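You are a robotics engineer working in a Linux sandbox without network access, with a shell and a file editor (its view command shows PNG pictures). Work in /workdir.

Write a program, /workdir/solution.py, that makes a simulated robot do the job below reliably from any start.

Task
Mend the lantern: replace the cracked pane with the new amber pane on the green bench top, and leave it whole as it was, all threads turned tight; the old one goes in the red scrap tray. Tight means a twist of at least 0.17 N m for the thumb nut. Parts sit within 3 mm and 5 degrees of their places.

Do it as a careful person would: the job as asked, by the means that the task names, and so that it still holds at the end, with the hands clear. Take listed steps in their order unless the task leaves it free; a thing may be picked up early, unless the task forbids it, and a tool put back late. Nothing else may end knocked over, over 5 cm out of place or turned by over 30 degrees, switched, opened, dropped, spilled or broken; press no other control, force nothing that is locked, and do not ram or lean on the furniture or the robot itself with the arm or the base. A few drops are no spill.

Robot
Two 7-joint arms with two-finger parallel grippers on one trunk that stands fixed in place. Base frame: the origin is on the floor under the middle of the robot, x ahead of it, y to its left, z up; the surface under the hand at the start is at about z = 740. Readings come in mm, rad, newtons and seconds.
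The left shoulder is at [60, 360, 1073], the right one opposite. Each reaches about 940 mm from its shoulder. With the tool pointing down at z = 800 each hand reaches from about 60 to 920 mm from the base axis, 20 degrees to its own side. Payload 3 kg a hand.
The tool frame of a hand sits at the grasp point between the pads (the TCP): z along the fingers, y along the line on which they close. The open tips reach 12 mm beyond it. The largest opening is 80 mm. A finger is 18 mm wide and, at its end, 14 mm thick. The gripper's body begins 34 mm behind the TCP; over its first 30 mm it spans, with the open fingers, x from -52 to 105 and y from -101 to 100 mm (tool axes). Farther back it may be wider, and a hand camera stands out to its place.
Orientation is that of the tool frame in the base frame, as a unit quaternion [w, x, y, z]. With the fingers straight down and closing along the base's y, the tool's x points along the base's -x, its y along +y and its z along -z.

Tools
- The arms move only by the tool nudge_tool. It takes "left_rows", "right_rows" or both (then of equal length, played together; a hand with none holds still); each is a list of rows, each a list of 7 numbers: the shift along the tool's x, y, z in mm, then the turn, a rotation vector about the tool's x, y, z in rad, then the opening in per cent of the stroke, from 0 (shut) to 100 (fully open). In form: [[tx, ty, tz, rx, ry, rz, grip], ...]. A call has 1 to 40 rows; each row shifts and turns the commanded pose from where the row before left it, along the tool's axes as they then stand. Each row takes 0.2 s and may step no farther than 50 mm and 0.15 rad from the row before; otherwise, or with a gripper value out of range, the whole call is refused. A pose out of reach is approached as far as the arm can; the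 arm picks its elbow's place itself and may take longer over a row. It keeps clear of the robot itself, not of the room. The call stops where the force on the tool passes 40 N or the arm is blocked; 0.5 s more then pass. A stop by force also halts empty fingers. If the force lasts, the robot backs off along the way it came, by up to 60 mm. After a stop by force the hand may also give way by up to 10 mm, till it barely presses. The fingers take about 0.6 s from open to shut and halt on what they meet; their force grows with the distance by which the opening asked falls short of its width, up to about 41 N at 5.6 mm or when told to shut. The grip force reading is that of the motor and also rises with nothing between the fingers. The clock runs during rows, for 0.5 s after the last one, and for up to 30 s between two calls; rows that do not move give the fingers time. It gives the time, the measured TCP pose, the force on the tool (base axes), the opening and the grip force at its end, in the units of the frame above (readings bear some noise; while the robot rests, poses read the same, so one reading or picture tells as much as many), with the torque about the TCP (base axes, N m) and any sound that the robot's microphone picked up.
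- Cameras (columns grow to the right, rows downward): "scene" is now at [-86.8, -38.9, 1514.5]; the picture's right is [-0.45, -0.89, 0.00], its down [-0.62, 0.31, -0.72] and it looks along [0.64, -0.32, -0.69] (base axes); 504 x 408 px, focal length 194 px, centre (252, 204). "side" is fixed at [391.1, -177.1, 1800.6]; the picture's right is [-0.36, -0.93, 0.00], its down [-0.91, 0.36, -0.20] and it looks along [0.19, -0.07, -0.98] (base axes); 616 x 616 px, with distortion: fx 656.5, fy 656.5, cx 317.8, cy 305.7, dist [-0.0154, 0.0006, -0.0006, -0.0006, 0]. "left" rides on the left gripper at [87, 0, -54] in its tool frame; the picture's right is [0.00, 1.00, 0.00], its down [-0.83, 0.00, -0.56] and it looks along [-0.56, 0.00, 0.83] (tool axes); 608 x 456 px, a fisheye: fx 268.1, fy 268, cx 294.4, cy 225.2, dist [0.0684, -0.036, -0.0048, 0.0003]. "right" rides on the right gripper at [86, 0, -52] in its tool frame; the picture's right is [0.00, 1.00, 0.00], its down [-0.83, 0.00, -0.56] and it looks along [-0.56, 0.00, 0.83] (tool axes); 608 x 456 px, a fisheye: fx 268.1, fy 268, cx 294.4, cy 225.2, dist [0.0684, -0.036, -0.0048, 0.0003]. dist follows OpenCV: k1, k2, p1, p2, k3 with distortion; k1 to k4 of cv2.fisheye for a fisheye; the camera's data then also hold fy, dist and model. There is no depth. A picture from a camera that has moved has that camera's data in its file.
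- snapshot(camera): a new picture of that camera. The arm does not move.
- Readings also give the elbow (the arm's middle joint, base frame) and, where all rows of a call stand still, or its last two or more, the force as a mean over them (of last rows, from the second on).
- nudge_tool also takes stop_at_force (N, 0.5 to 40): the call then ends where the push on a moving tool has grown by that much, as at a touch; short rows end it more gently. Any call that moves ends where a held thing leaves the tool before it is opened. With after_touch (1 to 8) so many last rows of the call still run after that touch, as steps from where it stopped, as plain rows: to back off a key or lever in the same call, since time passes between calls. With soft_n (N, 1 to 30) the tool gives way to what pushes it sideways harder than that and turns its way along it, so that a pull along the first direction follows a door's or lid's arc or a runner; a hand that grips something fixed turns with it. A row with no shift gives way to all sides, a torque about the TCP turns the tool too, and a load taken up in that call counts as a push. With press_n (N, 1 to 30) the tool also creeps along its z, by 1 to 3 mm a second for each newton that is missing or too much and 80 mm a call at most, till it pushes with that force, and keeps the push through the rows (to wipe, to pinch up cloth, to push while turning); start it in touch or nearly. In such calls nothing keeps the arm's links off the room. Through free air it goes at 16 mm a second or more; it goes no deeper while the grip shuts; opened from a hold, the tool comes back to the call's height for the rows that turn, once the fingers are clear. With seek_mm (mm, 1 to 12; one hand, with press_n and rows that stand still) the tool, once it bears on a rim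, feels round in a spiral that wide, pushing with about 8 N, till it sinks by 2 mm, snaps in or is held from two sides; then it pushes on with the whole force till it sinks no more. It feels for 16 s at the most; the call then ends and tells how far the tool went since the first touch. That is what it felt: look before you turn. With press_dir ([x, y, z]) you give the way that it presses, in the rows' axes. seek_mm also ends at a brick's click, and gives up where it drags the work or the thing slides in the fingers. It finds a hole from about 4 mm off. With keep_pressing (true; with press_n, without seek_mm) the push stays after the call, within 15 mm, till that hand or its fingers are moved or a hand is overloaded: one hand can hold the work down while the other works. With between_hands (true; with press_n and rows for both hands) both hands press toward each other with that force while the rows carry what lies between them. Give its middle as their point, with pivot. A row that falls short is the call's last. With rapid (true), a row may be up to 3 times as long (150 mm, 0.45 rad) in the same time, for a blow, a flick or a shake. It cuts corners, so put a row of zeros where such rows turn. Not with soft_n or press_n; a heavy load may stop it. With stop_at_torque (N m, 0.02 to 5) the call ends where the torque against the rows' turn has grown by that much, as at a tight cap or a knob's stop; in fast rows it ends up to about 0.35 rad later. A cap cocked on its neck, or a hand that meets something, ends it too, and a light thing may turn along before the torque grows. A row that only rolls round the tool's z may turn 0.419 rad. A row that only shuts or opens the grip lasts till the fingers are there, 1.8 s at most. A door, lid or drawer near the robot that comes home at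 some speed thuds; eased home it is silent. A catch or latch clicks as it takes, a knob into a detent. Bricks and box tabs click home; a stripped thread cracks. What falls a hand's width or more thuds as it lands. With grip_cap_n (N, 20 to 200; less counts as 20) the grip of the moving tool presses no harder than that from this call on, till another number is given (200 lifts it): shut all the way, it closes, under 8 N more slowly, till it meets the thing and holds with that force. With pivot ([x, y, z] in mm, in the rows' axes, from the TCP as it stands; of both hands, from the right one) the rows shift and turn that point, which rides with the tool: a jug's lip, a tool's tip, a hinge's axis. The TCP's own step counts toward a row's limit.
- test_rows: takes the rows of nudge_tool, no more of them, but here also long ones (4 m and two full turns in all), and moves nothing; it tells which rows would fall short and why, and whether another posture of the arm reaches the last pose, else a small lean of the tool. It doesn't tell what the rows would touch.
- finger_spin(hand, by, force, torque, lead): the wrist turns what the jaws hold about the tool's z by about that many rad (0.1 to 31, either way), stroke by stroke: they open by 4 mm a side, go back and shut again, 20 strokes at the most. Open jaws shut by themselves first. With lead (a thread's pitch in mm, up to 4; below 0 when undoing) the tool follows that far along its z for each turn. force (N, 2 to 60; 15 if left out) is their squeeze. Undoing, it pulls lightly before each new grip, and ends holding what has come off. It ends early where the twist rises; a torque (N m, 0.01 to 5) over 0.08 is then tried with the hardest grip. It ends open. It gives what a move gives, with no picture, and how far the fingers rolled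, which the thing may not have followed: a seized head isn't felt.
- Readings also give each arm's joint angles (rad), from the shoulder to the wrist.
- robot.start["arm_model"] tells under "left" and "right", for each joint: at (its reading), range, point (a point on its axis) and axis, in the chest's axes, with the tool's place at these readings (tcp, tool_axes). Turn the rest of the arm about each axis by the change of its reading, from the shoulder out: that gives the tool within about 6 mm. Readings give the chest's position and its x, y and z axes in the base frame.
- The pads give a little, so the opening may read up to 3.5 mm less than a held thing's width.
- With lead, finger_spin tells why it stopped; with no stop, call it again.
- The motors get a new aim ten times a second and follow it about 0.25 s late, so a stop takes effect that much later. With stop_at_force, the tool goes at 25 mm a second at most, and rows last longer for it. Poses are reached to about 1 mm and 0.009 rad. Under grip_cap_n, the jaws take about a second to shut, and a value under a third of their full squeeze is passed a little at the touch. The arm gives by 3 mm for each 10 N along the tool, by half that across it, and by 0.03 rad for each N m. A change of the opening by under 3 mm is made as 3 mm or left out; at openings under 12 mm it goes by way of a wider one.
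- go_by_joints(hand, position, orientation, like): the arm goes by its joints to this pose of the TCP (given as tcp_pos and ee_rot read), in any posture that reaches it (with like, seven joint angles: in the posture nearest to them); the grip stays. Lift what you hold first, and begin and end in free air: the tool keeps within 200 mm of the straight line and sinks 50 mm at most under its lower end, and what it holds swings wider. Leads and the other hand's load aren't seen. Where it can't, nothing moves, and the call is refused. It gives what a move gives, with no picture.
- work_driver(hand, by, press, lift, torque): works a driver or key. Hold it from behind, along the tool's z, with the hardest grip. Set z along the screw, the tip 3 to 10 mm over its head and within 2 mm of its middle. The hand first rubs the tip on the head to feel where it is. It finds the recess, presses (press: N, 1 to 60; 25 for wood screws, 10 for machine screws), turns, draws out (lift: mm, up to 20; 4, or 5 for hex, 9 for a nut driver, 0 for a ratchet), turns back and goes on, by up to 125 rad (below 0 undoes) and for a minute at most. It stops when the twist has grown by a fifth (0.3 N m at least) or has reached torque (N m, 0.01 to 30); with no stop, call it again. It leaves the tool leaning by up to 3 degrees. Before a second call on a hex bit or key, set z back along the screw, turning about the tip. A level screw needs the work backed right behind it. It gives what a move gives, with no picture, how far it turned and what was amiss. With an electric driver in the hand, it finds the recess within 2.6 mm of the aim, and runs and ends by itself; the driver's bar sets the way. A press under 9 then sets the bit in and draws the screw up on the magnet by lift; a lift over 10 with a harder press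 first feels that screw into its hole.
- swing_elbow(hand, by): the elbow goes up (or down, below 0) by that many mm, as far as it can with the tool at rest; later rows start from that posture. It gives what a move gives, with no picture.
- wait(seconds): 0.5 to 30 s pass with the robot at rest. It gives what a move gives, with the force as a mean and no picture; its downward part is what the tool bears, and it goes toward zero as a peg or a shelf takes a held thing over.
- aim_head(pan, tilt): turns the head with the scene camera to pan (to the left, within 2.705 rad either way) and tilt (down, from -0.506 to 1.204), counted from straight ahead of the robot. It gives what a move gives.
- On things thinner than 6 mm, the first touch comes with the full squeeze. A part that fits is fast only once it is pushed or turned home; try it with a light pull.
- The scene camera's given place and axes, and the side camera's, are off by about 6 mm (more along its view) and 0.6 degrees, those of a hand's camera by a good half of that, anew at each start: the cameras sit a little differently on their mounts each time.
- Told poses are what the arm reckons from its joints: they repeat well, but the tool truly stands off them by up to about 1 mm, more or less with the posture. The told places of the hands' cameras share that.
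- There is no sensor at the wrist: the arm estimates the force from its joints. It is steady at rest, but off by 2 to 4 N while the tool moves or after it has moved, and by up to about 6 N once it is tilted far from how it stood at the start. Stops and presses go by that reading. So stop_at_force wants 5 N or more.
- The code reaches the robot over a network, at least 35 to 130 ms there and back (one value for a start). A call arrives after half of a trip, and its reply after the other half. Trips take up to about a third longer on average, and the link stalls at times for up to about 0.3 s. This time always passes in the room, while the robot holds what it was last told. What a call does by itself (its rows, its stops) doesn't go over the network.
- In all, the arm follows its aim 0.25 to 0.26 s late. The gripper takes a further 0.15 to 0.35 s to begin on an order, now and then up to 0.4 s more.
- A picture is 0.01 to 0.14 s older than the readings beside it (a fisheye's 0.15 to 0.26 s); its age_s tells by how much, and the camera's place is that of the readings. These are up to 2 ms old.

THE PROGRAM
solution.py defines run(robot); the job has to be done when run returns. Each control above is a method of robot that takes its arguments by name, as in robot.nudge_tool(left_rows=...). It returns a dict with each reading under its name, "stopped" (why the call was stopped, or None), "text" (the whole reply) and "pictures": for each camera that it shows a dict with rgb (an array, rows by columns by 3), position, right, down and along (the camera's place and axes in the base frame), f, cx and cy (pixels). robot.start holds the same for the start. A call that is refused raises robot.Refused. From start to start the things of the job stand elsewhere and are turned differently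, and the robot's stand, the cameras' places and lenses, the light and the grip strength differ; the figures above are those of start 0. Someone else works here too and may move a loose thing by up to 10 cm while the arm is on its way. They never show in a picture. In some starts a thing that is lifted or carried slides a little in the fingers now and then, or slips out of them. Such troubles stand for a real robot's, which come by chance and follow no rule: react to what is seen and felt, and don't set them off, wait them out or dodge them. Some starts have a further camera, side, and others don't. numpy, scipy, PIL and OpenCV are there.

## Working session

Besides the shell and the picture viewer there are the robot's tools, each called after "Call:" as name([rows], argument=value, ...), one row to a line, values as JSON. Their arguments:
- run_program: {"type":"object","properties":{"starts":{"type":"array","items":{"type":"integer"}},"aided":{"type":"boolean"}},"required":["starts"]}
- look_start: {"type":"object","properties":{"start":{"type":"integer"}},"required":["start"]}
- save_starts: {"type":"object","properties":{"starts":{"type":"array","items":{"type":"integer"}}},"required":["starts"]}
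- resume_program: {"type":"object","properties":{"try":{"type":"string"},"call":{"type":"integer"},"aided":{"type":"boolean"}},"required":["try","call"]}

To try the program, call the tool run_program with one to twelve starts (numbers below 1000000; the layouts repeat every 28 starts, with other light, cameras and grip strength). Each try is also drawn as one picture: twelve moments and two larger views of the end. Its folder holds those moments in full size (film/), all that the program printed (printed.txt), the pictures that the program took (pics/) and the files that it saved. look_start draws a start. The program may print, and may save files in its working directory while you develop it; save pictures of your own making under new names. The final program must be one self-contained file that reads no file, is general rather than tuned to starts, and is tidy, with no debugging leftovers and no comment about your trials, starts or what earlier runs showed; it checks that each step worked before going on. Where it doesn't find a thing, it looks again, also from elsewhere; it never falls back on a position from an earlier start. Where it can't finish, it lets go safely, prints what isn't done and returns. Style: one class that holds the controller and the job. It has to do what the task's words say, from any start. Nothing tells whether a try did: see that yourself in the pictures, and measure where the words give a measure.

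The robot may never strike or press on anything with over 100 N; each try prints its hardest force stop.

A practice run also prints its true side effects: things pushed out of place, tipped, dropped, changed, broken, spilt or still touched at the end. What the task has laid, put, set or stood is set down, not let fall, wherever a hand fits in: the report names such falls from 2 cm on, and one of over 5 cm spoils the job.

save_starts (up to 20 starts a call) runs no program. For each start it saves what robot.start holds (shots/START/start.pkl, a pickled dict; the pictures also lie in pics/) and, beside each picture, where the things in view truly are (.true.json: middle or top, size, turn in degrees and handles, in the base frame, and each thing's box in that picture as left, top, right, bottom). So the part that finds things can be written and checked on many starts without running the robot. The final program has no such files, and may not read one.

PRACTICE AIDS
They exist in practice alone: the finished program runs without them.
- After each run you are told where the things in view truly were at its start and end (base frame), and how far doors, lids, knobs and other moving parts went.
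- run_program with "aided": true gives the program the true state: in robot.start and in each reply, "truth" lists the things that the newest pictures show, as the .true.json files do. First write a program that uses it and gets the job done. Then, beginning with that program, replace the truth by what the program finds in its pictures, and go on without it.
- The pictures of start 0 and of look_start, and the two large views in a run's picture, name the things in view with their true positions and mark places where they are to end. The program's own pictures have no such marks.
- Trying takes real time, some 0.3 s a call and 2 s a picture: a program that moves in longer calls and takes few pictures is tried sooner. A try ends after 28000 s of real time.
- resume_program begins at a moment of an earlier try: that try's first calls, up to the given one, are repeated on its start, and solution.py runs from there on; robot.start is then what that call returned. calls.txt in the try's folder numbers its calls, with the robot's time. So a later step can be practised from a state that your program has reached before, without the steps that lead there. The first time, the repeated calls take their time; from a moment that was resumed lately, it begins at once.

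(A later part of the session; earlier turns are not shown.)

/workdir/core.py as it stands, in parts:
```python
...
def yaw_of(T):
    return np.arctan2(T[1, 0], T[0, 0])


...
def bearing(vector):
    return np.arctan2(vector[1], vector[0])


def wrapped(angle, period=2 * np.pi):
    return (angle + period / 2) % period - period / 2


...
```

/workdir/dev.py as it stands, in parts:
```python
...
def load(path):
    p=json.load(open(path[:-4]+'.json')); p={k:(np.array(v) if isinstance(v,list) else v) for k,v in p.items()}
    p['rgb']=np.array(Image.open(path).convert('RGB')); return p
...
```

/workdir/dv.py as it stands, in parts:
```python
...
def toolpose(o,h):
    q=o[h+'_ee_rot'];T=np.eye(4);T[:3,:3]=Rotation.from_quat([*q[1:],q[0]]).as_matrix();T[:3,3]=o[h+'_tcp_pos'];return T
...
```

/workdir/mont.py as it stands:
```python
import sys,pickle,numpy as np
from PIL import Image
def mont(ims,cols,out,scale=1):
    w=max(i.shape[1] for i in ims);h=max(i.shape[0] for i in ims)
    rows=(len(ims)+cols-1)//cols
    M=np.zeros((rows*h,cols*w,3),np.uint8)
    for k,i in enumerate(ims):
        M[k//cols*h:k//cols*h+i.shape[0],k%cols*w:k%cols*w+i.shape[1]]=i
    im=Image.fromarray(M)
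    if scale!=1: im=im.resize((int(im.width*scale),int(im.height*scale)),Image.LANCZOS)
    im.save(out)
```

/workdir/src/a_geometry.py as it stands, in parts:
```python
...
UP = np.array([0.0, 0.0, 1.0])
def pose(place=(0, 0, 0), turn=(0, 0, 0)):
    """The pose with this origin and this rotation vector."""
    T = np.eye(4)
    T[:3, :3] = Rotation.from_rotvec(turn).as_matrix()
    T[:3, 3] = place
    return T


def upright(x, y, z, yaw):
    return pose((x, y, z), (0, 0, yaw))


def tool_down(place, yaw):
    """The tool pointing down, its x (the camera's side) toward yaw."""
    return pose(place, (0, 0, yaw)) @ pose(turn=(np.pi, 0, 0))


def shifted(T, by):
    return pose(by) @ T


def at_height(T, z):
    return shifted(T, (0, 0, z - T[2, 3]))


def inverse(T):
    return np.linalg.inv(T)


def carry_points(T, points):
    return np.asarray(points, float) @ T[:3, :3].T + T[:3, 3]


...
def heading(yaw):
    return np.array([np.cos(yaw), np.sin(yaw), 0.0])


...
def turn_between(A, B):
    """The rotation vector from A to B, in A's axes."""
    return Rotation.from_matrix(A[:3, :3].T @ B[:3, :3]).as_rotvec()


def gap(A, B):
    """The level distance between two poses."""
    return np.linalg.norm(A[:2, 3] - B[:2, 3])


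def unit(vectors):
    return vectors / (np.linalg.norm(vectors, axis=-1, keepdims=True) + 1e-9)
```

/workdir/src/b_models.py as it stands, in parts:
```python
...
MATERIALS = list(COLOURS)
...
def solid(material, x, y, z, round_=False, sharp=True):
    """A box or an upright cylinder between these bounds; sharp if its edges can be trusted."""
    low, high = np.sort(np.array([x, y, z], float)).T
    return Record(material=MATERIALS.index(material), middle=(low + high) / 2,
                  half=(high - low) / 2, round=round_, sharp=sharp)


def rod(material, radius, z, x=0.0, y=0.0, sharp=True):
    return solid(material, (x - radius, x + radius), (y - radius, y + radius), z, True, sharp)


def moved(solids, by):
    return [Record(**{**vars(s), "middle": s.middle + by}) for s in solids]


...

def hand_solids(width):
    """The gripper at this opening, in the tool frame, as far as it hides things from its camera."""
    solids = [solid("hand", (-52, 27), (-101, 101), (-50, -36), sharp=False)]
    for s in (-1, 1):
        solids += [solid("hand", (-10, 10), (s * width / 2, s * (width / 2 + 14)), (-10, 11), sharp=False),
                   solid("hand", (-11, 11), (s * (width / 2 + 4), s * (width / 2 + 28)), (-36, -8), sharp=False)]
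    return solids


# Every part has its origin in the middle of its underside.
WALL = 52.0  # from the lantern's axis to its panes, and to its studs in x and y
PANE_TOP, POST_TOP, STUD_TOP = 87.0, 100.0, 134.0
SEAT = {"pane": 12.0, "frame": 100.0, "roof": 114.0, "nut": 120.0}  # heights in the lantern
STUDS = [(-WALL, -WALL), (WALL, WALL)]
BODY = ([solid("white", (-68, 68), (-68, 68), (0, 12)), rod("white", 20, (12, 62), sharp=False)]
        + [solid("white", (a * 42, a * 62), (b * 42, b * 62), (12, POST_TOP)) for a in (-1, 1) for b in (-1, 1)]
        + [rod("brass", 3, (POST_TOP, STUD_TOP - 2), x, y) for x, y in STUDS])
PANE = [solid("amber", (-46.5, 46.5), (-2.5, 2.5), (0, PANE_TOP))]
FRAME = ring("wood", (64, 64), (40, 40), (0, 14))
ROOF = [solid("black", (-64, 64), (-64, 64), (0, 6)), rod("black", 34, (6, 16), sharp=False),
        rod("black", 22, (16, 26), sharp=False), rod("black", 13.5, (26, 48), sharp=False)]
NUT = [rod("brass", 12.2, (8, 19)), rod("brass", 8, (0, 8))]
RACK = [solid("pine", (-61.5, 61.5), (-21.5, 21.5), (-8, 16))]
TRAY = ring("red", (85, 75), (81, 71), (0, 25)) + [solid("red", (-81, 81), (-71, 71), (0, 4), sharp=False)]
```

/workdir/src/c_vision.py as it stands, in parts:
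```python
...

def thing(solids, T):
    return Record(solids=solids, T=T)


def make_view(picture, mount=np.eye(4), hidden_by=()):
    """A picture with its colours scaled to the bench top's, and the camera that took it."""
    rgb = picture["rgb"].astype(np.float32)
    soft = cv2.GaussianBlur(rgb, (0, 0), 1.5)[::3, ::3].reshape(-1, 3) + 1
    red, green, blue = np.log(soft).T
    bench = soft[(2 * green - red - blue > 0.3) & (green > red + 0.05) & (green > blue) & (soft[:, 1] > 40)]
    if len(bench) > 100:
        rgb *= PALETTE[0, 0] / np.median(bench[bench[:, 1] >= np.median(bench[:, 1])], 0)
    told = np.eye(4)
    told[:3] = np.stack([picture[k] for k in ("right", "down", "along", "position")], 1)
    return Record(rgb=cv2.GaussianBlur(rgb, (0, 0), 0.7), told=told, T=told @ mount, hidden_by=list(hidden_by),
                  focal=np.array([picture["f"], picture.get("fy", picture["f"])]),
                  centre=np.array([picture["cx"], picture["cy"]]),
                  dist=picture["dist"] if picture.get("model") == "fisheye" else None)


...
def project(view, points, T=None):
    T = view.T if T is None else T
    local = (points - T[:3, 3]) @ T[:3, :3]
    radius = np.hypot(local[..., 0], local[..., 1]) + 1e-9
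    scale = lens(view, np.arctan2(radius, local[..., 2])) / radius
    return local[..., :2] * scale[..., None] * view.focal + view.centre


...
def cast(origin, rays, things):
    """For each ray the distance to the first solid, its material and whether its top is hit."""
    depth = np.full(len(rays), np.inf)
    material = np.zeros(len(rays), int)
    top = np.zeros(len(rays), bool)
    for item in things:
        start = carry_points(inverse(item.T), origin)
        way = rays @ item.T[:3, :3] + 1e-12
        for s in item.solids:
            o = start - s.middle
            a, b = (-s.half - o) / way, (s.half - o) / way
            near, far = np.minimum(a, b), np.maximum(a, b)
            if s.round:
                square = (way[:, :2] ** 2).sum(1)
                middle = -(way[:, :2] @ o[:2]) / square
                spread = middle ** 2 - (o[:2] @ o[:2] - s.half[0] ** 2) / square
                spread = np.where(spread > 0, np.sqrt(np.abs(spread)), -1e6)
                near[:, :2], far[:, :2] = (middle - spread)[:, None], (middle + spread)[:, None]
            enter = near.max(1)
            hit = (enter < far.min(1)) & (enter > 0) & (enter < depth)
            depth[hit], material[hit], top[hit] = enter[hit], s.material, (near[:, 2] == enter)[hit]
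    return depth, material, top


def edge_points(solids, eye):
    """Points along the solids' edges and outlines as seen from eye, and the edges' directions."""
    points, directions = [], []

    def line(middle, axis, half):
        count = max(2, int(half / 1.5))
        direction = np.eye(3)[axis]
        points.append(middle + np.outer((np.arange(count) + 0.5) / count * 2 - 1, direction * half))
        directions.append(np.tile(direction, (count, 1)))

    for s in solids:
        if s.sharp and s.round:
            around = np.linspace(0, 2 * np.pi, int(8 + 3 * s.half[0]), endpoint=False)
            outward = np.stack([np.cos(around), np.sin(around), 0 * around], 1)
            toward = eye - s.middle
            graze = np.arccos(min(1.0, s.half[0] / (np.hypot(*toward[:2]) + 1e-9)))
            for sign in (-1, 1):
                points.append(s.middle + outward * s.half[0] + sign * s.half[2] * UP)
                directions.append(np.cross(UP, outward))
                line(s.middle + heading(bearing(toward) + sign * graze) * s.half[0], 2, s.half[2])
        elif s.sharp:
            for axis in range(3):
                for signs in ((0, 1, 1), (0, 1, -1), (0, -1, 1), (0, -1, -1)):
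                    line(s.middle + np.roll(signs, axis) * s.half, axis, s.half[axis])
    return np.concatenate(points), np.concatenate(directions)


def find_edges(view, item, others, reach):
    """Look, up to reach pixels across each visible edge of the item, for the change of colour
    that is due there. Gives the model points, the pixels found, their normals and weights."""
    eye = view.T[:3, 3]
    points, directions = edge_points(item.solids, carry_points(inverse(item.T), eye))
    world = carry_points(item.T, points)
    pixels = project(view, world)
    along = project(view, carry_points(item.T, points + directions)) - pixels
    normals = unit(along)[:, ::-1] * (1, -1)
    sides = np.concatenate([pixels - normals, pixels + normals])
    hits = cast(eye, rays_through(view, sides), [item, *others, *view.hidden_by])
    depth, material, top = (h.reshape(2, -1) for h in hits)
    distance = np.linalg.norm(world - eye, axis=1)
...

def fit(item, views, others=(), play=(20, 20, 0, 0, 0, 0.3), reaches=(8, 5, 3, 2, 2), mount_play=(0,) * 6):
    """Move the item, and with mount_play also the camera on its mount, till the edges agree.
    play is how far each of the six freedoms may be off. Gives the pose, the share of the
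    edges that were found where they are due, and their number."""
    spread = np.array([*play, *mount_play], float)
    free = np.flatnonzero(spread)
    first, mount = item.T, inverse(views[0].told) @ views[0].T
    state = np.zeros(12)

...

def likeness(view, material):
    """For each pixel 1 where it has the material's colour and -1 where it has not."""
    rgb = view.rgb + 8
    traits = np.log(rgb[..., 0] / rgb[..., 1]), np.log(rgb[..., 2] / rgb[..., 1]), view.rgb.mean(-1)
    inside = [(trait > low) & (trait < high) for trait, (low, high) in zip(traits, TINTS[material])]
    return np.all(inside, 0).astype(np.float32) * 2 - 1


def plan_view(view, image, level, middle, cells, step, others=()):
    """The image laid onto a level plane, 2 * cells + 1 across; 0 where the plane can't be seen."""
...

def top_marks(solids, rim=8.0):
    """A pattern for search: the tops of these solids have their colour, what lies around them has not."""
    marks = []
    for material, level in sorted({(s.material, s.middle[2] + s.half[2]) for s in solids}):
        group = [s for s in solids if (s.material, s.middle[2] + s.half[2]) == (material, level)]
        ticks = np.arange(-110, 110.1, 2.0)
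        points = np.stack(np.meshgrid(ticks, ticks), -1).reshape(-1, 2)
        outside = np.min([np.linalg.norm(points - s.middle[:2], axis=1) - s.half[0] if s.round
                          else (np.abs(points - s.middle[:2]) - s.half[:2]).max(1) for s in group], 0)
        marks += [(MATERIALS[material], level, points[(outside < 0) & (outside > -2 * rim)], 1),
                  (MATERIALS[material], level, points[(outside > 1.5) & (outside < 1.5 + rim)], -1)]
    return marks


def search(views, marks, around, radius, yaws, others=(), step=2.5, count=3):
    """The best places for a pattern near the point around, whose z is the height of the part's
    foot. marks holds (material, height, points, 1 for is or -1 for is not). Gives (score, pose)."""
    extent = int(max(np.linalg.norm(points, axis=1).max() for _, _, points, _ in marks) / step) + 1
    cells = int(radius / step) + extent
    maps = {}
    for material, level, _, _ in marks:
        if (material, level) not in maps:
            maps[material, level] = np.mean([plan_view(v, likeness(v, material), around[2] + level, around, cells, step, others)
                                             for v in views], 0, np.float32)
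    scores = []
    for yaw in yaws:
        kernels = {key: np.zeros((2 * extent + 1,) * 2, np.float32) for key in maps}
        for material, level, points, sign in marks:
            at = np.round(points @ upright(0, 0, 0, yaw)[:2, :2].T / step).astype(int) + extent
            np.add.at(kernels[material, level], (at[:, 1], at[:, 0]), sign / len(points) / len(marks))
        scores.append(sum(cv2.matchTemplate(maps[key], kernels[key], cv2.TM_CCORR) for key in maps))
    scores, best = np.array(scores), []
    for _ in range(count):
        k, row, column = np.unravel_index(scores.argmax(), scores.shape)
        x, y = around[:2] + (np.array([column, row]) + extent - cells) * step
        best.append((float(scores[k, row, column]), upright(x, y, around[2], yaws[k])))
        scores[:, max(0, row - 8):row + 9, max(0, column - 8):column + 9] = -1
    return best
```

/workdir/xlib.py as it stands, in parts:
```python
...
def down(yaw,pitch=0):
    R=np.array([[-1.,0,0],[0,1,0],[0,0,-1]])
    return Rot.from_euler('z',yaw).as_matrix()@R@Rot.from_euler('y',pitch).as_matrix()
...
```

```bash
cd /workdir; cat runs/014_start0/solution.py; echo ------; cat runs/018_start0/solution.py; echo -----; cat runs/009_start0/solution.py; echo ----; cat runs/019_start0/solution.py
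```

```text
import sys; sys.path.insert(0,'/workdir')
from xlib import *
def nut(x):
    T=[t for t in x.shot('s') if t['name']=='thumb nut' and 'centre' in t and t['centre'][2]>800]
    L=[t for t in x.log[-1]['truth'] if t['name']=='white lantern' and 'centre' in t]
    print('      ',T[0]['centre'],T[0]['yaw'],T[0]['tilt'],L[0]['centre'],L[0]['yaw'],'q7',q7(x))
    return np.array(T[0]['centre'])
def run(robot):
    x=Q(robot,'right'); x.g['right']=0
    M=[]
    for i in range(8):
        o=robot.wait(seconds=0.5); M.append(o['right_moment'][2])
    print(M,[k for k in o if k.startswith('right')])
    c=nut(x)
    for k in range(8):
        x.go(g=42,hold=1)
        call(x,roll(-3.3-q7(x),0,42),'')
        x.go([c[0],c[1],x.pose()[0][2]],down(Rot.from_matrix(x.pose()[1]@down(0).T).as_rotvec()[2]),hold=1)
        x.go(g=0,hold=2)
        call(x,roll(5.0,5/6.28,0),'',stop_at_torque=0.2);x.brief('roll',True);c=nut(x)
        if x.o['stopped'] and c[2]<872.5: break
------
import sys; sys.path.insert(0,'/workdir')
from xlib import *
def nut(x,tag):
    o=x.o
    W=[x.r.wait(seconds=.5)['right_moment'][2] for i in range(3)]
    T=[t for t in x.shot('s') if t['name']=='thumb nut' and 'centre' in t and t['centre'][2]>800]
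    L=[t for t in x.log[-1]['truth'] if t['name']=='white lantern' and 'centre' in t]
    print(tag,o['right_moment'][2],W,o['right_contact_force'][2],x.pose()[0][2],T[0]['yaw'],L[0]['yaw'],q7(x),o['right_gripper_width'],[l[:30] for l in x.o['text'].split('\n') if not l.startswith(('left','right','time_s','chest','head'))])
def run(robot):
    x=Q(robot,'right'); x.g['right']=0
    x.go(g=42,hold=2);x.by([0,0,3],hold=2);x.go(g=0,hold=2)
    call(x,roll(-0.3,0,0),'');nut(x,'back')
    call(x,[[0]*7]*4,'',press_n=10,keep_pressing=True);nut(x,'press')
    for k in range(24):
        call(x,roll(0.06,0,0),'',press_n=10,keep_pressing=True);nut(x,k)
-----
import sys; sys.path.insert(0,'/workdir')
from xlib import *
def run(robot):
    T=robot.start['truth']
    L=[t for t in T if t['name']=='white lantern'][0]
    c=np.array(L['centre'])*[1,1,0]
    h='left' if c[1]>0 else 'right'; o='right' if h=='left' else 'left'
    y0=np.pi/4 if h=='left' else 0
    x=X(robot,h)
    log=[]
    def snap(tag):
        s=robot.snapshot(camera=h); log.append(dict(tag=tag,pic=s['pictures'][h],o={k:v for k,v in x.o.items() if k!='pictures'},truth=s['truth']))
        for t in s['truth']:
            if t['name'] in('white lantern','red scrap tray','leaflet') and 'centre' in t: print('    ',t['name'],t['centre'],t['yaw'])
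    x.go([300,350 if o=='left' else -400,1150],down(0),h=o)
    f=np.array([np.cos(y0),np.sin(y0),0]);l=np.array([-f[1],f[0],0])
    x.go(c-f*30+[0,0,1120],down(y0),hold=4);snap('high')
    x.go(c+[0,0,990],down(y0),hold=4);snap('a')
    x.go(c+[0,0,950],down(y0+np.pi/2),hold=4);snap('b')
    x.go(c+[0,0,970],down(y0+np.pi*.95),hold=4);snap('c')
    x.go(c+[0,0,950],down(y0+np.pi/2))
    x.go(c+[0,0,940],down(y0),hold=0);snap('d0')
    x.go(hold=1);snap('d1')
    x.go(c+[0,0,950],down(y0-np.pi/2),hold=4);snap('e')
    x.go(c-f*60+[0,0,960],down(y0,0.35),hold=4);snap('f')
    x.go(c-f*20+[0,0,970],down(y0,-0.3),hold=4);snap('g')
    x.go(c-f*130+[0,0,900],down(y0),hold=4);snap('h')
    x.go(c-f*130+[0,0,1000],down(y0))
    x.go(c-f*100-l*200+[0,0,1000],down(y0),hold=4);snap('i')
    pickle.dump(log,open('log.pkl','wb'))
----
import sys; sys.path.insert(0,'/workdir')
from xlib import *
def run(robot):
    x=Q(robot,'right'); x.g['right']=0
    # tray 480,-520 long axis along y; lean toward +y
    S=('cracked pane','red scrap tray')
    R0=down(0)
    x.go([500,-480,940],R0)
    th=np.radians(38)
    R=Rot.from_euler('x',-th).as_matrix()@R0
    print(R[:,2])
    foot=np.array([480,-520-45,744.])
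    p=foot-78*R[:,2]
    x.go(p+[0,0,60],R,hold=4);x.shot('above',S)
    x.go(p+[0,0,-6],R,step=4,stop_at_force=6);x.brief('touch');x.shot('touch',S)
    x.by([0,0,1])
    for g in (15,30,50,75,100):
        x.go(g=g,hold=1);x.shot('open',S)
    x.by([0,5,-4],hold=1);x.brief('low');x.shot('low',S)
    x.by([0,12,0],step=3,hold=1);x.brief('back');x.shot('back',S)
    x.by([0,0,100],hold=4);x.shot('up',S)
```

```bash
cd /workdir; cat runs/014_start0/printed.txt | cut -c1-200 | tail -22; echo; cat runs/018_start0/printed.txt | cut -c1-200 | tail -12; cat runs/011_start0/printed.txt | cut -c1-330 | tail -14
```

```text
[-0.03, -0.04, -0.02, -0.03, -0.02, -0.02, -0.02, -0.02] ['right_tcp_pos', 'right_ee_rot', 'right_contact_force', 'right_mean force', 'right_moment', 'right_gripper_width', 'right_grasp_force', 'right
       [544.0, -301.0, 876.0] -115.0 0 [617.0, -307.0, 807.0] -50.0 q7 2.072
[375] roll [ 544.2 -301.3  880.4] F [-1.2, -1.0, 0.6] M [0.07, -0.03, -0.16] w 24.1 STOP
  >> stopped in row 5 (right hand): the torque grew by the amount asked; the commanded pose is now the measured one
       [544.0, -301.0, 876.0] 139.0 0 [617.0, -307.0, 807.0] -50.0 q7 -1.36
[385] roll [ 544.2 -301.3  879.6] F [-2.0, 1.4, 1.8] M [-0.1, 0.02, -0.09] w 23.8 
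       [544.0, -301.0, 875.0] -148.0 0 [617.0, -307.0, 807.0] -50.0 q7 1.628
[396] roll [ 544.3 -301.3  878.2] F [-2.1, 0.7, 1.9] M [-0.02, -0.09, -0.13] w 23.5 
       [544.0, -301.0, 874.0] -74.0 0 [617.0, -307.0, 807.0] -50.0 q7 1.707
[408] roll [ 543.7 -301.8  877.3] F [-2.3, 0.4, 4.3] M [-0.1, -0.16, -0.13] w 24.4 
       [544.0, -302.0, 874.0] 0.0 0 [617.0, -307.0, 807.0] -50.0 q7 1.709
[418] roll [ 543.7 -302.6  876.2] F [-1.5, 1.7, 5.1] M [-0.01, 0.04, -0.01] w 23.5 
       [544.0, -303.0, 873.0] 72.0 0 [617.0, -308.0, 807.0] -49.0 q7 1.709
[428] roll [ 543.6 -303.7  874.5] F [-1.6, -2.4, 2.3] M [0.01, 0.19, -0.02] w 24.1 
       [543.0, -303.0, 872.0] 145.0 0 [617.0, -309.0, 807.0] -49.0 q7 1.686
[437] roll [ 543.3 -303.1  873.6] F [-1.9, -0.1, 4.4] M [-0.05, 0.2, 0.05] w 24.1 
       [543.0, -303.0, 871.0] -142.0 0 [617.0, -309.0, 807.0] -49.0 q7 1.71
[446] roll [ 543.4 -302.8  873.1] F [0.3, 0.0, -0.4] M [0.09, 0.02, -0.2] w 24.1 STOP
  >> stopped in row 6 (right hand): the torque grew by the amount asked; the commanded pose is now the measured one
       [543.0, -304.0, 871.0] 97.0 0 [616.0, -309.0, 807.0] -49.0 q7 -1.114

12 0.31 [0.19, 0.12, 0.13] 7.9 875.5 79.0 -50.0 -0.67 24.1 []
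13 0.3 [0.17, 0.08, 0.02] 8.9 875.3 78.0 -50.0 -0.6 24.1 []
14 0.2 [0.04, 0.03, 0.1] 9.1 875.0 78.0 -50.0 -0.545 24.4 []
15 0.08 [-0.04, -0.12, -0.02] 11.0 874.7 78.0 -50.0 -0.494 24.4 []
16 0.25 [0.25, 0.22, 0.08] 9.0 874.5 77.0 -50.0 -0.433 24.4 []
17 0.15 [0.1, 0.07, -0.03] 7.0 874.3 77.0 -50.0 -0.37 24.4 []
18 0.0 [-0.04, 0.0, -0.11] 10.3 874.1 77.0 -50.0 -0.311 24.1 []
19 0.11 [0.15, -0.02, 0.03] 9.6 873.9 77.0 -50.0 -0.251 24.1 []
20 0.08 [-0.02, -0.05, -0.01] 9.2 873.9 77.0 -50.0 -0.194 24.1 []
21 0.37 [0.22, 0.18, 0.17] 13.1 873.9 76.0 -50.0 -0.134 23.8 []
22 0.35 [0.29, 0.15, 0.13] 10.1 874.0 76.0 -50.0 -0.082 23.5 []
23 0.27 [0.13, 0.17, 0.18] 10.6 874.1 76.0 -50.0 -0.014 23.5 []
[272] 0,0 real 0.3,-0.3 [ 579.7 -339.3  873.5] F [-0.7, 0.5, 0.2] M [-0.08, 0.15, -0.04] w 23.5 
[276] 0,1.5 real 0.7,1.3 [ 580.6 -339.1  886.7] F [-1.9, 0.8, -1.3] M [-0.1, -0.12, -0.1] w 23.5 STOP
[279] 0,-1.5 real -0.6,-0.8 [ 578.  -338.7  872.9] F [0.3, -0.3, -0.2] M [0.01, 0.26, -0.01] w 23.5 
[282] 1.5,0 real 1.0,0.3 [ 580.2 -339.   886.6] F [-2.6, -1.4, 0.9] M [0.07, -0.06, -0.15] w 23.5 STOP
[286] -1.5,0 real -0.7,0.3 [ 578.8 -337.7  886.6] F [-0.9, -1.0, 2.6] M [0.06, 0.04, 0.02] w 23.5 STOP
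[289] 0,3 real -0.4,2.9 [ 581.3 -336.9  886.8] F [-2.2, 1.1, 1.3] M [-0.23, -0.22, -0.2] w 23.5 STOP
[292] 3,0 real 2.9,0.2 [ 581.6 -340.8  886.9] F [-0.7, -1.2, 1.7] M [0.04, 0.04, -0.04] w 23.5 STOP
     white lantern [619.0, -306.0, 807.0] -50.0 0
     lantern frame [622.0, -306.0, 885.0] -50.0 0
[302] seek [ 577.9 -339.4  853. ] F [-3.7, -1.2, 2.2] M [0.07, -0.21, -0.07] w 23.5 STOP
  >> the right tool went since the first touch: [-4.3, -0.5, -33.5]
  >> stopped in row 3 (right hand): it sank and bears again, or is held from two sides; the commanded pose is now the measured one
     white lantern [618.0, -306.0, 807.0] -50.0 0
     lantern frame [618.0, -306.0, 847.0] -50.0 0
```

```bash
cd /workdir; python - <<'EOF'
from dv import *
for s in (0,9):
    st=pickle.load(open(f'shots/{s}/start.pkl','rb'));print(st['arm_model']['left'],st['chest position'])
for s in (0,9,24):
  h='right' if s==0 else 'left'
  for l in pickle.load(open(f'runs/009_start{s}/log.pkl','rb')):
    T=toolpose(l['o'],h);sh=np.array([60,-360 if s==0 else 360,1073])
    print(s,l['tag'],T[:3,3].round(0),round(wrapped(bearing(sh-T[:3,3])-yaw_of(T)),2),l['o'][h+'_joint angles'][6],l['o'][h+'_elbow'])
print(set(tuple(np.round(pickle.load(open(f'shots/{s}/start.pkl','rb'))['chest position'])) for s in range(28)))
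EOF
```

```text
{'at': [0.86987, -0.24993, 0.0829, 2.19929, 0.02164, 1.19258, 0.94021], 'range': [[-2.86234, 2.86234], [-1.72788, 1.72788], [-2.86234, 2.86234], [0.10472, 3.03687], [-2.86234, 2.86234], [-0.57596, 3.12414], [-3.64774, 2.07694]], 'point': [[60.0, 360.0, 0.0], [60.0, 360.0, 0.0], [9.6, 419.7, 306.2], [55.7, 354.5, 326.5], [282.1, 40.2, 261.0], [282.1, 40.2, 261.0], [333.8, -30.8, 153.9]], 'axis': [[0.0, 0.0, -1.0], [0.7642, 0.645, 0.0], [0.1596, -0.1891, -0.9689], [0.8133, 0.5815, 0.0205], [-0.5464, 0.7512, 0.3702], [0.8088, 0.5881, 0.0003], [0.0004, -0.001, 1.0]], 'slides': [False, False, False, False, False, False, False], 'tcp': [333.7, -30.7, 53.9], 'tool_axes': [[-1.0, 0.0018, 0.0004], [0.0018, 1.0, 0.001], [-0.0004, 0.001, -1.0]]} [0.1, 0.3, 1072.8]
{'at': [0.0918, -0.08936, 0.03264, 2.05478, 0.00401, 1.17688, 0.12339], 'range': [[-2.86234, 2.86234], [-1.72788, 1.72788], [-2.86234, 2.86234], [0.10472, 3.03687], [-2.86234, 2.86234], [-0.57596, 3.12414], [-3.64774, 2.07694]], 'point': [[60.0, 360.0, 0.0], [60.0, 360.0, 0.0], [31.9, 362.6, 314.7], [113.5, 352.4, 322.1], [496.7, 304.7, 250.6], [496.7, 304.7, 250.6], [584.0, 293.9, 143.5]], 'axis': [[0.0, 0.0, -1.0], [0.0916, 0.9958, 0.0], [0.0888, -0.0082, -0.996], [0.1239, 0.9923, 0.0029], [-0.9161, 0.1133, 0.3845], [0.1224, 0.9925, -0.0007], [0.0009, 0.0006, 1.0]], 'slides': [False, False, False, False, False, False, False], 'tcp': [583.9, 293.8, 43.5], 'tool_axes': [[-1.0, -0.0007, 0.0009], [-0.0007, 1.0, -0.0006], [-0.0009, -0.0006, -1.0]]} [0.1, 0.1, 1073.0]
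0 high [ 591. -303. 1120.] 0.1 0.084 [118.2, -346.0, 1394.0]
0 a [ 621. -304.  990.] 0.1 0.143 [186.0, -361.0, 1374.1]
0 b [ 621. -303.  951.] -1.47 -1.382 [205.1, -372.9, 1365.0]
0 c [ 621. -303.  971.] -2.88 -2.766 [197.0, -382.9, 1369.2]
0 d0 [ 622. -303.  941.] 0.1 0.162 [208.8, -362.9, 1362.7]
0 d1 [ 622. -304.  941.] 0.1 0.159 [208.8, -362.9, 1362.7]
0 e [ 621. -304.  951.] 1.67 1.696 [202.8, -352.1, 1367.0]
0 f [ 561. -304.  961.] 0.11 0.129 [205.0, -363.9, 1366.1]
0 g [ 601. -304.  971.] 0.1 0.182 [151.1, -353.1, 1387.1]
0 h [ 491. -304.  901.] 0.13 0.119 [133.1, -347.9, 1390.9]
0 i [ 521. -504. 1000.] -0.3 -0.307 [106.9, -374.1, 1395.8]
9 high [ 648.   27. 1120.] -1.3 1.342 [236.0, 276.2, 1334.9]
9 a [669.  48. 990.] -1.26 1.311 [264.1, 273.0, 1313.0]
9 b [669.  48. 955.] -2.68 2.075 [193.0, 65.0, 1118.8]
9 c [669.  48. 955.] -2.68 2.075 [193.0, 65.0, 1118.8]
9 d0 [669.  48. 924.] 0.31 -0.915 [190.1, 65.9, 1126.8]
9 d1 [669.  48. 925.] 0.3 -0.909 [190.2, 65.0, 1127.0]
9 e [670.  48. 934.] 1.87 -2.466 [190.1, 68.8, 1145.0]
9 f [627.  90. 944.] 0.33 -0.918 [205.1, 70.9, 1120.0]
9 g [655.  62. 954.] 0.31 -1.08 [136.8, 47.9, 1134.0]
9 h [576. 139. 884.] 0.37 -1.155 [108.1, 40.8, 1124.7]
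9 i [458. -25. 984.] 0.01 -0.785 [-13.0, 51.0, 1147.8]
24 high [ 686.   47. 1120.] -1.25 1.321 [267.0, 282.1, 1314.0]
24 a [707.  69. 990.] -1.21 1.293 [291.1, 285.9, 1291.9]
24 b [706.  69. 954.] -2.64 2.072 [233.1, 84.0, 1095.1]
24 c [706.  69. 954.] -2.64 2.072 [233.1, 84.0, 1095.1]
24 d0 [707.  69. 924.] 0.35 -0.913 [228.1, 84.0, 1119.0]
24 d1 [707.  69. 924.] 0.35 -0.909 [228.1, 84.0, 1119.0]
24 e [707.  68. 934.] 1.92 -2.47 [228.2, 88.0, 1137.0]
24 f [663. 110. 944.] 0.38 -0.915 [243.1, 92.9, 1114.9]
24 g [692.  83. 954.] 0.36 -1.094 [175.0, 59.2, 1129.0]
24 h [614. 159. 884.] 0.42 -1.171 [147.0, 49.0, 1118.8]
24 i [496.  -6. 984.] 0.07 -0.833 [21.1, 44.0, 1145.1]
{(np.float64(0.0), np.float64(0.0), np.float64(1073.0))}
```

```bash
cd /workdir; python - <<'EOF'
import re
p='src/a_geometry.py';s=open(p).read()
s=s.replace('''def at_height(T, z):
    return shifted(T, (0, 0, z - T[2, 3]))
''','''def raised(T, by):
    return shifted(T, (0, 0, by))


def at_height(T, z):
    return raised(T, z - T[2, 3])
''')
open(p,'w').write(s)

p='src/b_models.py';s=open(p).read()
s=s.replace('''def moved(solids, by):
    return [Record(**{**vars(s), "middle": s.middle + by}) for s in solids]
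''','''def moved(solids, T):
    """The solids in a pose that turns them by right angles only."""
    return [Record(**{**vars(s), "middle": carry_points(T, s.middle), "half": np.abs(T[:3, :3]) @ s.half})
            for s in solids]


def thing(solids, T, **more):
    return Record(solids=solids, T=T, **more)
''')
s=s.replace('''def hand_solids(width):
    """The gripper at this opening, in the tool frame, as far as it hides things from its camera."""
    solids = [solid("hand", (-52, 27), (-101, 101), (-50, -36), sharp=False)]
    for s in (-1, 1):
        solids += [solid("hand", (-10, 10), (s * width / 2, s * (width / 2 + 14)), (-10, 11), sharp=False),
                   solid("hand", (-11, 11), (s * (width / 2 + 4), s * (width / 2 + 28)), (-36, -8), sharp=False)]
    return solids

''','''def fingers(width):
    """The fingers at this opening, in the tool frame."""
    return ([solid("hand", (-10, 10), (s * width / 2, s * (width / 2 + 14)), (-10, 11)) for s in (-1, 1)]
            + [solid("hand", (-11, 11), (s * (width / 2 + 4), s * (width / 2 + 28)), (-36, -8)) for s in (-1, 1)])


PALM = [solid("hand", (-52, 27), (-101, 101), (-50, -36))]  # what hides things from the hand's camera
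HAND = [solid("hand", (-32, 32), (-101, 101), (-100, -34)), solid("hand", (-52, 105), (-25, 25), (-85, -38)),
        rod("hand", 50, (-270, -100))]
''')
s+='''BOARD = [solid("white", (-210, 210), (-1.5, 1.5), (0, 300))]  # the leaflet is a tent of two of these
BOARDS = [pose((0, -66.5, 0), (-0.262, 0, 0)), pose((0, 89, 0), (0.262, 0, 0))]
'''
open(p,'w').write(s)

p='src/c_vision.py';s=open(p).read()
s=s.replace('''def thing(solids, T):
    return Record(solids=solids, T=T)


''','')
s=s.replace('''def edge_points(solids, eye):
    """Points along the solids' edges and outlines as seen from eye, and the edges' directions."""''','''def edge_points(solids, eye=np.zeros(3)):
    """Points along the solids' edges and outlines as seen from eye, and the edges' directions."""''')
s=s.replace("        if s.sharp and s.round:","        if s.round:").replace("        elif s.sharp:","        else:")
s=s.replace("points, directions = edge_points(item.solids, carry_points(inverse(item.T), eye))","points, directions = edge_points([s for s in item.solids if s.sharp], carry_points(inverse(item.T), eye))")
old=s[s.index('def fit('):s.index('def likeness')]
new='''def fit(item, views, others=(), play=FLAT, reaches=(8, 5, 3, 2, 2), axes=None, mount_play=(0,) * 6):
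    """Move the item, and with mount_play also the camera on its mount, till the edges agree.
    play is how far it may be off along and about its own axes, or those given. Gives the pose,
    the share of the edges that were found where they are due, and their number."""
    spread = np.array([*play, *mount_play], float)
    free = np.flatnonzero(spread)
    axes = item.T if axes is None else axes
    offset, mount = inverse(axes) @ item.T, inverse(views[0].told) @ views[0].T
    state = np.zeros(12)

    def placed(s):
        return axes @ pose(s[:3], s[3:6]) @ offset

    def misses(s, found):
        T, camera = placed(s), mount @ pose(s[6:9], s[9:])
        return np.concatenate([((project(v, carry_points(T, points), v.told @ camera) - pixels) * normals).sum(1)
                               for v, (points, pixels, normals, _) in zip(views, found)])

    for reach in reaches:
        found = [find_edges(view, thing(item.solids, placed(state)), others, reach) for view in views]
        weights = np.concatenate([f[3] for f in found])
        if (weights > 0).sum() < 8:
            return Record(T=item.T, share=0.0, count=0)
        for _ in range(3):
            miss = misses(state, found)
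            slopes = np.stack([(misses(state + np.eye(12)[k] * spread[k] * 1e-3, found) - miss) * 1e3 for k in free], 1)
            trust = weights / (1 + (miss / (0.3 * reach)) ** 2)
            normal = slopes.T @ (slopes * trust[:, None]) + np.eye(len(free))
            state[free] -= spread[free] * np.linalg.solve(normal, slopes.T @ (trust * miss) + state[free] / spread[free])
        for view in views:
            view.T = view.told @ mount @ pose(state[6:9], state[9:])
    agreed = (np.abs(misses(state, found)) < 1.0) & (weights > 0)
    return Record(T=placed(state), share=agreed.mean(), count=int(agreed.sum()))


'''
s=s.replace(old,new)
s=s.replace('''def make_view(''','''FLAT = (20, 20, 0, 0, 0, 0.3)  # the play of a thing that stands on the bench


def make_view(''')
old=s[s.index('def top_marks('):s.index('def search(')]
new='''def survey(views, material, level, middle, cells, step, others=()):
    """The likeness to the material on a level plane, as the mean of the views that see each cell."""
    plans = np.array([plan_view(v, likeness(v, material), level, middle, cells, step, others) for v in views])
    return (plans.sum(0) / np.maximum(np.count_nonzero(plans, 0), 1)).astype(np.float32)


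def top_marks(solids, ground=None, rim=8.0):
    """A pattern for search: the tops of these solids have their colour and what lies around them
    has not. With ground, the height of the bench, there is bare bench around the whole."""
    ticks = np.arange(-110, 110.1, 2.0)
    points = np.stack(np.meshgrid(ticks, ticks), -1).reshape(-1, 2)

    def outside(group):
        return np.min([np.linalg.norm(points - s.middle[:2], axis=1) - s.half[0] if s.round
                       else (np.abs(points - s.middle[:2]) - s.half[:2]).max(1) for s in group], 0)

    marks = []
    for material, level in sorted({(s.material, s.middle[2] + s.half[2]) for s in solids}):
        beyond = outside([s for s in solids if (s.material, s.middle[2] + s.half[2]) == (material, level)])
        marks += [(MATERIALS[material], level, points[(beyond < 0) & (beyond > -2 * rim)], 1),
                  (MATERIALS[material], level, points[(beyond > 1.5) & (beyond < 1.5 + rim)], -1)]
    if ground is not None:
        beyond = outside(solids)
        marks.append(("bench", ground, points[(beyond > rim) & (beyond < 3 * rim)], 1))
    return marks


def leaflet_marks():
    """A pattern for search: the white margins of the leaflet's front, and the bench before it."""
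    def row(along, height, ahead=0.0):
        return np.stack([along, np.full(len(along), -68 + 0.268 * height - ahead)], 1)

    whole, ends, past = np.linspace(-205, 205, 60), np.r_[-207:-200:3, 201:208:3], np.r_[-226:-213:3, 214:227:3]
    return [("white", 4, row(whole, 4), 1), ("bench", 0, row(whole, 0, 6), 1), ("bench", 4, row(whole, 4), -1),
            ("white", 283, row(whole, 283), 1),
            *[("white", h, row(along, h), sign) for h in (40, 120) for along, sign in ((ends, 1), (past, -1))]]


'''
s=s.replace(old,new)
s=s.replace('''    maps = {}
    for material, level, _, _ in marks:
        if (material, level) not in maps:
            maps[material, level] = np.mean([plan_view(v, likeness(v, material), around[2] + level, around, cells, step, others)
                                             for v in views], 0, np.float32)
''','''    maps = {(material, level): survey(views, material, around[2] + level, around, cells, step, others)
            for material, level in {mark[:2] for mark in marks}}
''')
s=s.rstrip('\n')+'''


def distance_to(item, points):
    """For each point its distance from the item; below 0 inside it."""
    local = carry_points(inverse(item.T), points)
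    least = np.full(len(local), np.inf)
    for s in item.solids:
        beyond = np.abs(local - s.middle) - s.half
        if s.round:
            beyond = np.stack([np.linalg.norm((local - s.middle)[:, :2], axis=1) - s.half[0], beyond[:, 2]], 1)
        least = np.minimum(least, np.linalg.norm(np.maximum(beyond, 0), axis=1) + np.minimum(beyond.max(1), 0))
    return least


def outline(things):
    """Points on the things' edges, about 9 mm apart."""
    return np.concatenate([carry_points(item.T, edge_points(item.solids)[0][::3]) for item in things])
'''
open(p,'w').write(s)
EOF
cat > src/d_job.py <<'EOF'


# ---------------------------------------------------------------------------------- the job

BENCH = 740.0
ROLLS = (-3.1, 1.6)  # what the last joint may do, counted from where the camera faces the shoulder
STRETCH = (290.0, 712.0)  # how far the wrist may be from the shoulder
PITCH, THREAD = 1.0, 6.0  # a nut's rise per turn, and how far it is screwed on
TIGHT = 0.22  # N m, a margin over the 0.17 that is asked for
QUARTERS = np.arange(4) * np.pi / 2

# For each kind of part: its width where it is held, the opening to go round it, the tool's poses
# on it, how far it rises before it is free of its seat, and the turn after which it looks the same.
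KINDS = {
    "nut": dict(solids=NUT, width=24.0, opening=36.0, depth=8.0, period=0.1, marks=top_marks(NUT[:1], 0),
                grasps=[tool_down((0, 0, 16), yaw) for yaw in np.arange(0, 2 * np.pi, 0.25)]),
    "roof": dict(solids=ROOF, width=27.0, opening=50.0, depth=20.0, period=np.pi / 2, marks=top_marks(ROOF[:1], 0),
                 grasps=[tool_down((0, 0, 42), yaw) for yaw in QUARTERS]),
    "frame": dict(solids=FRAME, width=24.0, opening=42.0, depth=34.0, period=np.pi / 2, marks=top_marks(FRAME, 0),
                  grasps=[upright(0, 0, 0, side) @ tool_down((0, -WALL, 14), yaw)
                          for side in QUARTERS for yaw in (0, np.pi)]),
    "pane": dict(solids=PANE, width=5.0, opening=22.0, depth=88.0, period=np.pi, marks=top_marks(PANE + RACK, -8),
                 grasps=[tool_down((along, 0, PANE_TOP - 9), yaw) for along in (0, -9, 9) for yaw in (0, np.pi)]),
}
# Grasps for a pane that stands too far off for a hand that points straight down.
LEANING_GRASPS = [upright(0, 0, 0, side) @ tool_down((-back, 0, PANE_TOP - 10), 0) @ pose(turn=(0, lean, 0))
                  for lean in np.arange(0.1, 0.9, 0.05) for back in (12, 22, 33) for side in (0, np.pi)]


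def new_part(kind, name, home=None, T=None):
    """A part that stands at T, or else in the lantern. home is its pose in the lantern."""
    return Record(**KINDS[kind], kind=kind, name=name, home=home, T=T, seated=T is None)


class LanternMender:
    def __init__(self, robot):
        self.robot, self.state = robot, robot.start
        self.use("right")
        self.mount = np.eye(4)  # where the hand's camera truly sits, from where it is told to
        self.held, self.hold = None, None  # the part in the hand, and its pose in the tool frame
        self.nuts = [new_part("nut", "a thumb nut", upright(x, y, SEAT["nut"], 0)) for x, y in STUDS]
        self.roof = new_part("roof", "the roof", upright(0, 0, SEAT["roof"], 0))
        self.frame = new_part("frame", "the frame", upright(0, 0, SEAT["frame"], 0))
        self.panes = [new_part("pane", "a pane", upright(0, 0, 0, yaw) @ pose((0, -WALL, SEAT["pane"])))
                      for yaw in QUARTERS]
        self.parts = [*self.nuts, self.roof, self.frame, *self.panes]
        self.lantern = thing(BODY, None, name="the lantern", period=np.pi)
        self.tray = thing(TRAY, None, name="the scrap tray", period=np.pi,
                          marks=top_marks([solid("red", (-85, 85), (-75, 75), (0, 25))], 0))
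        self.fixtures = []
        self.old_pane = self.new_pane = self.spots = None
        self.assemble()

    # ------------------------------------------------------------------------------ the arm

    def use(self, hand):
        self.hand, self.side = hand, 1 if hand == "right" else -1
        self.shoulder = np.add(self.robot.start["chest position"], self.robot.start["arm_model"][hand]["point"][0])
        self.aim, self.opening = self.tool(), min(80.0, self.read("gripper_width"))

    def read(self, name):
        return self.state[f"{self.hand}_{name}"]

    def tool(self):
        w, x, y, z = self.read("ee_rot")
        return pose(self.read("tcp_pos"), Rotation.from_quat([x, y, z, w]).as_rotvec())

    def play(self, poses, **options):
        """Run one row for each pose. True if nothing stopped them."""
        for first in range(0, len(poses), 40):
            rows = []
            for T in poses[first:first + 40]:
                row = [*(inverse(self.aim) @ T)[:3, 3], *turn_between(self.aim, T), self.opening / 0.8]
                rows.append(np.round(row, 6).tolist())
                self.aim = T
            self.state = self.robot.nudge_tool(**{f"{self.hand}_rows": rows}, **options)
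            if self.state["stopped"]:
                self.aim = self.tool()
            if self.held and self.read("gripper_width") < self.held.width - 3.6:
                raise LookupError(f"{self.held.name} slipped out of the fingers")
            if self.state["stopped"]:
                return False
        return True

    def set_opening(self, width):
        self.opening = width
        self.play([self.aim] * 2)

    def wrist(self, T):
        out = T[:3, 3] - self.shoulder
        return T[:3, 3] - 207 * T[:3, 2] - 88 * unit(out - T[:3, 2] * (out @ T[:3, 2]))

    def yaw_for(self, place, roll):
        return bearing(place - self.shoulder) + np.pi - self.side * roll

    def attitude(self, T):
        """The hand's lean from straight down, as a rotation vector, and the roll of its last joint."""
        lean = unit(np.cross(-UP, T[:3, 2])) * np.arccos(np.clip(-T[2, 2], -1, 1))
        roll = self.side * (self.yaw_for(T[:3, 3], 0) - yaw_of(pose(turn=-lean) @ T))
        return lean, wrapped(roll - np.mean(ROLLS)) + np.mean(ROLLS)

    def reaches(self, T):
        stretch = np.linalg.norm(self.wrist(T) - self.shoulder)
        return STRETCH[0] < stretch < STRETCH[1] and ROLLS[0] <= self.attitude(T)[1] <= ROLLS[1]

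    def line(self, A, B, step=40.0):
        """The poses of a straight move, rolling the way that the last joint can follow."""
        ends = []
        for T in (A, B):
            lean, roll = self.attitude(T)
            ends.append(np.array([*T[:3, 3], *lean, self.yaw_for(T[:3, 3], roll)]))
        change = ends[1] - ends[0]
        count = max(np.linalg.norm(change[:3]) / step, (np.linalg.norm(change[3:6]) + abs(change[6])) / 0.14)
        return [pose(s[:3], s[3:6]) @ tool_down((0, 0, 0), s[6]) for s in np.linspace(*ends, int(count) + 2)[1:]]

    def move(self, goal, step=40.0, rest=0, **options):
        return self.play(self.line(self.aim, goal, step) + [goal] * rest, **options)

    def align(self, goal):
        """Take out what the arm lacks of a pose close by."""
        for _ in range(3):
            self.aim = self.tool()
            if np.linalg.norm(self.aim[:3, 3] - goal[:3, 3]) < 0.4 and np.linalg.norm(turn_between(self.aim, goal)) < 0.004:
                break
            self.move(goal, rest=1)
        self.aim = goal if gap(self.tool(), goal) < 0.4 else self.tool()

    def descend(self, goal, step=2.0, slack=2.0):
        """Go gently down to goal, or till the hand touches. True if it got there within slack."""
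        for _ in range(4):
            before = self.tool()[2, 3]
            free = self.move(goal, step, stop_at_force=6)
            if free or self.tool()[2, 3] < goal[2, 3] + slack:
                return True
            if self.tool()[2, 3] > before - 1.0:
                break
        return False

    # ------------------------------------------------------------------------ finding a way

    def assemble(self):
        """Bring the lantern's model, and the pattern it is sought by, up to date with its parts."""
        def solids(parts, count=None):
            return [s for part in parts if part.seated for s in moved(part.solids[:count], part.home)]

        self.lantern.solids = BODY + solids(self.parts)
        topmost = (solids([self.roof, *self.nuts], 1) or solids([self.frame])
                   or BODY[:1] + POSTS + solids(self.parts))
        self.lantern.marks = top_marks(topmost)

    def where(self, part):
        return self.lantern.T @ part.home if part.seated else part.T

    def things(self, but=None):
        """All that is known to stand on the bench."""
        loose = [part for part in self.parts if not part.seated and part is not self.held]
        return [item for item in (self.lantern, self.tray, *self.fixtures, *loose)
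                if item is not but and item.T is not None]

    def rooms(self, poses, width=None, things=None):
        """For each pose of the tool, how far hand and forearm stay off the things and the bench.
        With width, the fingers at that opening count too, and so does the part that they hold."""
        things = self.things() if things is None else things
        moving = [thing(HAND, np.eye(4))]
        if width is not None:
            moving += [thing(fingers(width), np.eye(4))] + ([thing(self.held.solids, self.hold)] if self.held else [])
        fixed, own = outline(things), outline(moving)
        for T in poses:
            points, theirs = carry_points(T, own), carry_points(inverse(T), fixed)
            forearm = self.wrist(T) + np.outer(np.arange(0, 300, 20), unit(self.shoulder - self.wrist(T)))
            yield min(points[:, 2].min() - BENCH, *(distance_to(item, theirs).min() for item in moving),
                      *(distance_to(item, points).min() for item in things),
                      *(distance_to(item, forearm).min() - 60 for item in things))

    def travel(self, goal, rest=4):
        """Go to goal by the lowest way that keeps clear of everything."""
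        start = self.aim
        margin = min(15, *self.rooms([start, goal], self.opening)) - 1.5
        routes = [[start, goal]]
        for level in BENCH + np.array([110, 170, 230, 290, 350, 410]):
            for back in (0, 100):
                route = [at_height(T, max(level, T[2, 3])) for T in (start, goal)]
                drawn_in = [shifted(T, back * heading(bearing(self.shoulder - T[:3, 3]))) for T in route]
                routes.append([start, route[0], *drawn_in, route[1], goal])
        for route in routes:
            legs = [(A, B) for A, B in zip(route, route[1:]) if not np.allclose(A, B)]
            probes = [T for leg in legs for T in self.line(*leg, step=20)]
            if (all(np.linalg.norm(self.wrist(T) - self.shoulder) < STRETCH[1] + 4 for T in probes)
                    and all(room > margin for room in self.rooms(probes, self.opening))):
                break
        else:
            raise RuntimeError("there is no clear way for the arm")
        poses = [T for A, B in legs for T in self.line(A, B) + [B]]
        if not self.play(poses + [goal] * max(rest - 1, 1)):
            raise RuntimeError("the arm met something on its way")
        if np.linalg.norm(self.tool()[:3, 3] - goal[:3, 3]) > 8 or np.linalg.norm(turn_between(self.tool(), goal)) > 0.05:
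            raise RuntimeError("the arm falls short of where it has to go")

    def usable(self, poses, margin=15.0, width=None):
        """Those of the poses that are in reach and leave the hand this much room."""
        poses = [T for T in poses if self.reaches(T)]
        return [T for T, room in zip(poses, self.rooms(poses, width)) if room > margin]
EOF
python - <<'EOF'
p='/workdir/src/b_models.py';s=open(p).read()
old=s[s.index('BODY = ('):s.index('PANE = [')]
new='''POSTS = [solid("white", (a * 42, a * 62), (b * 42, b * 62), (12, POST_TOP)) for a in (-1, 1) for b in (-1, 1)]
BODY = [solid("white", (-68, 68), (-68, 68), (0, 12)), rod("white", 20, (12, 62), sharp=False), *POSTS,
        *[rod("brass", 3, (POST_TOP, STUD_TOP - 2), x, y) for x, y in STUDS]]
'''
open(p,'w').write(s.replace(old,new))
EOF
```

```text
(no output)
```

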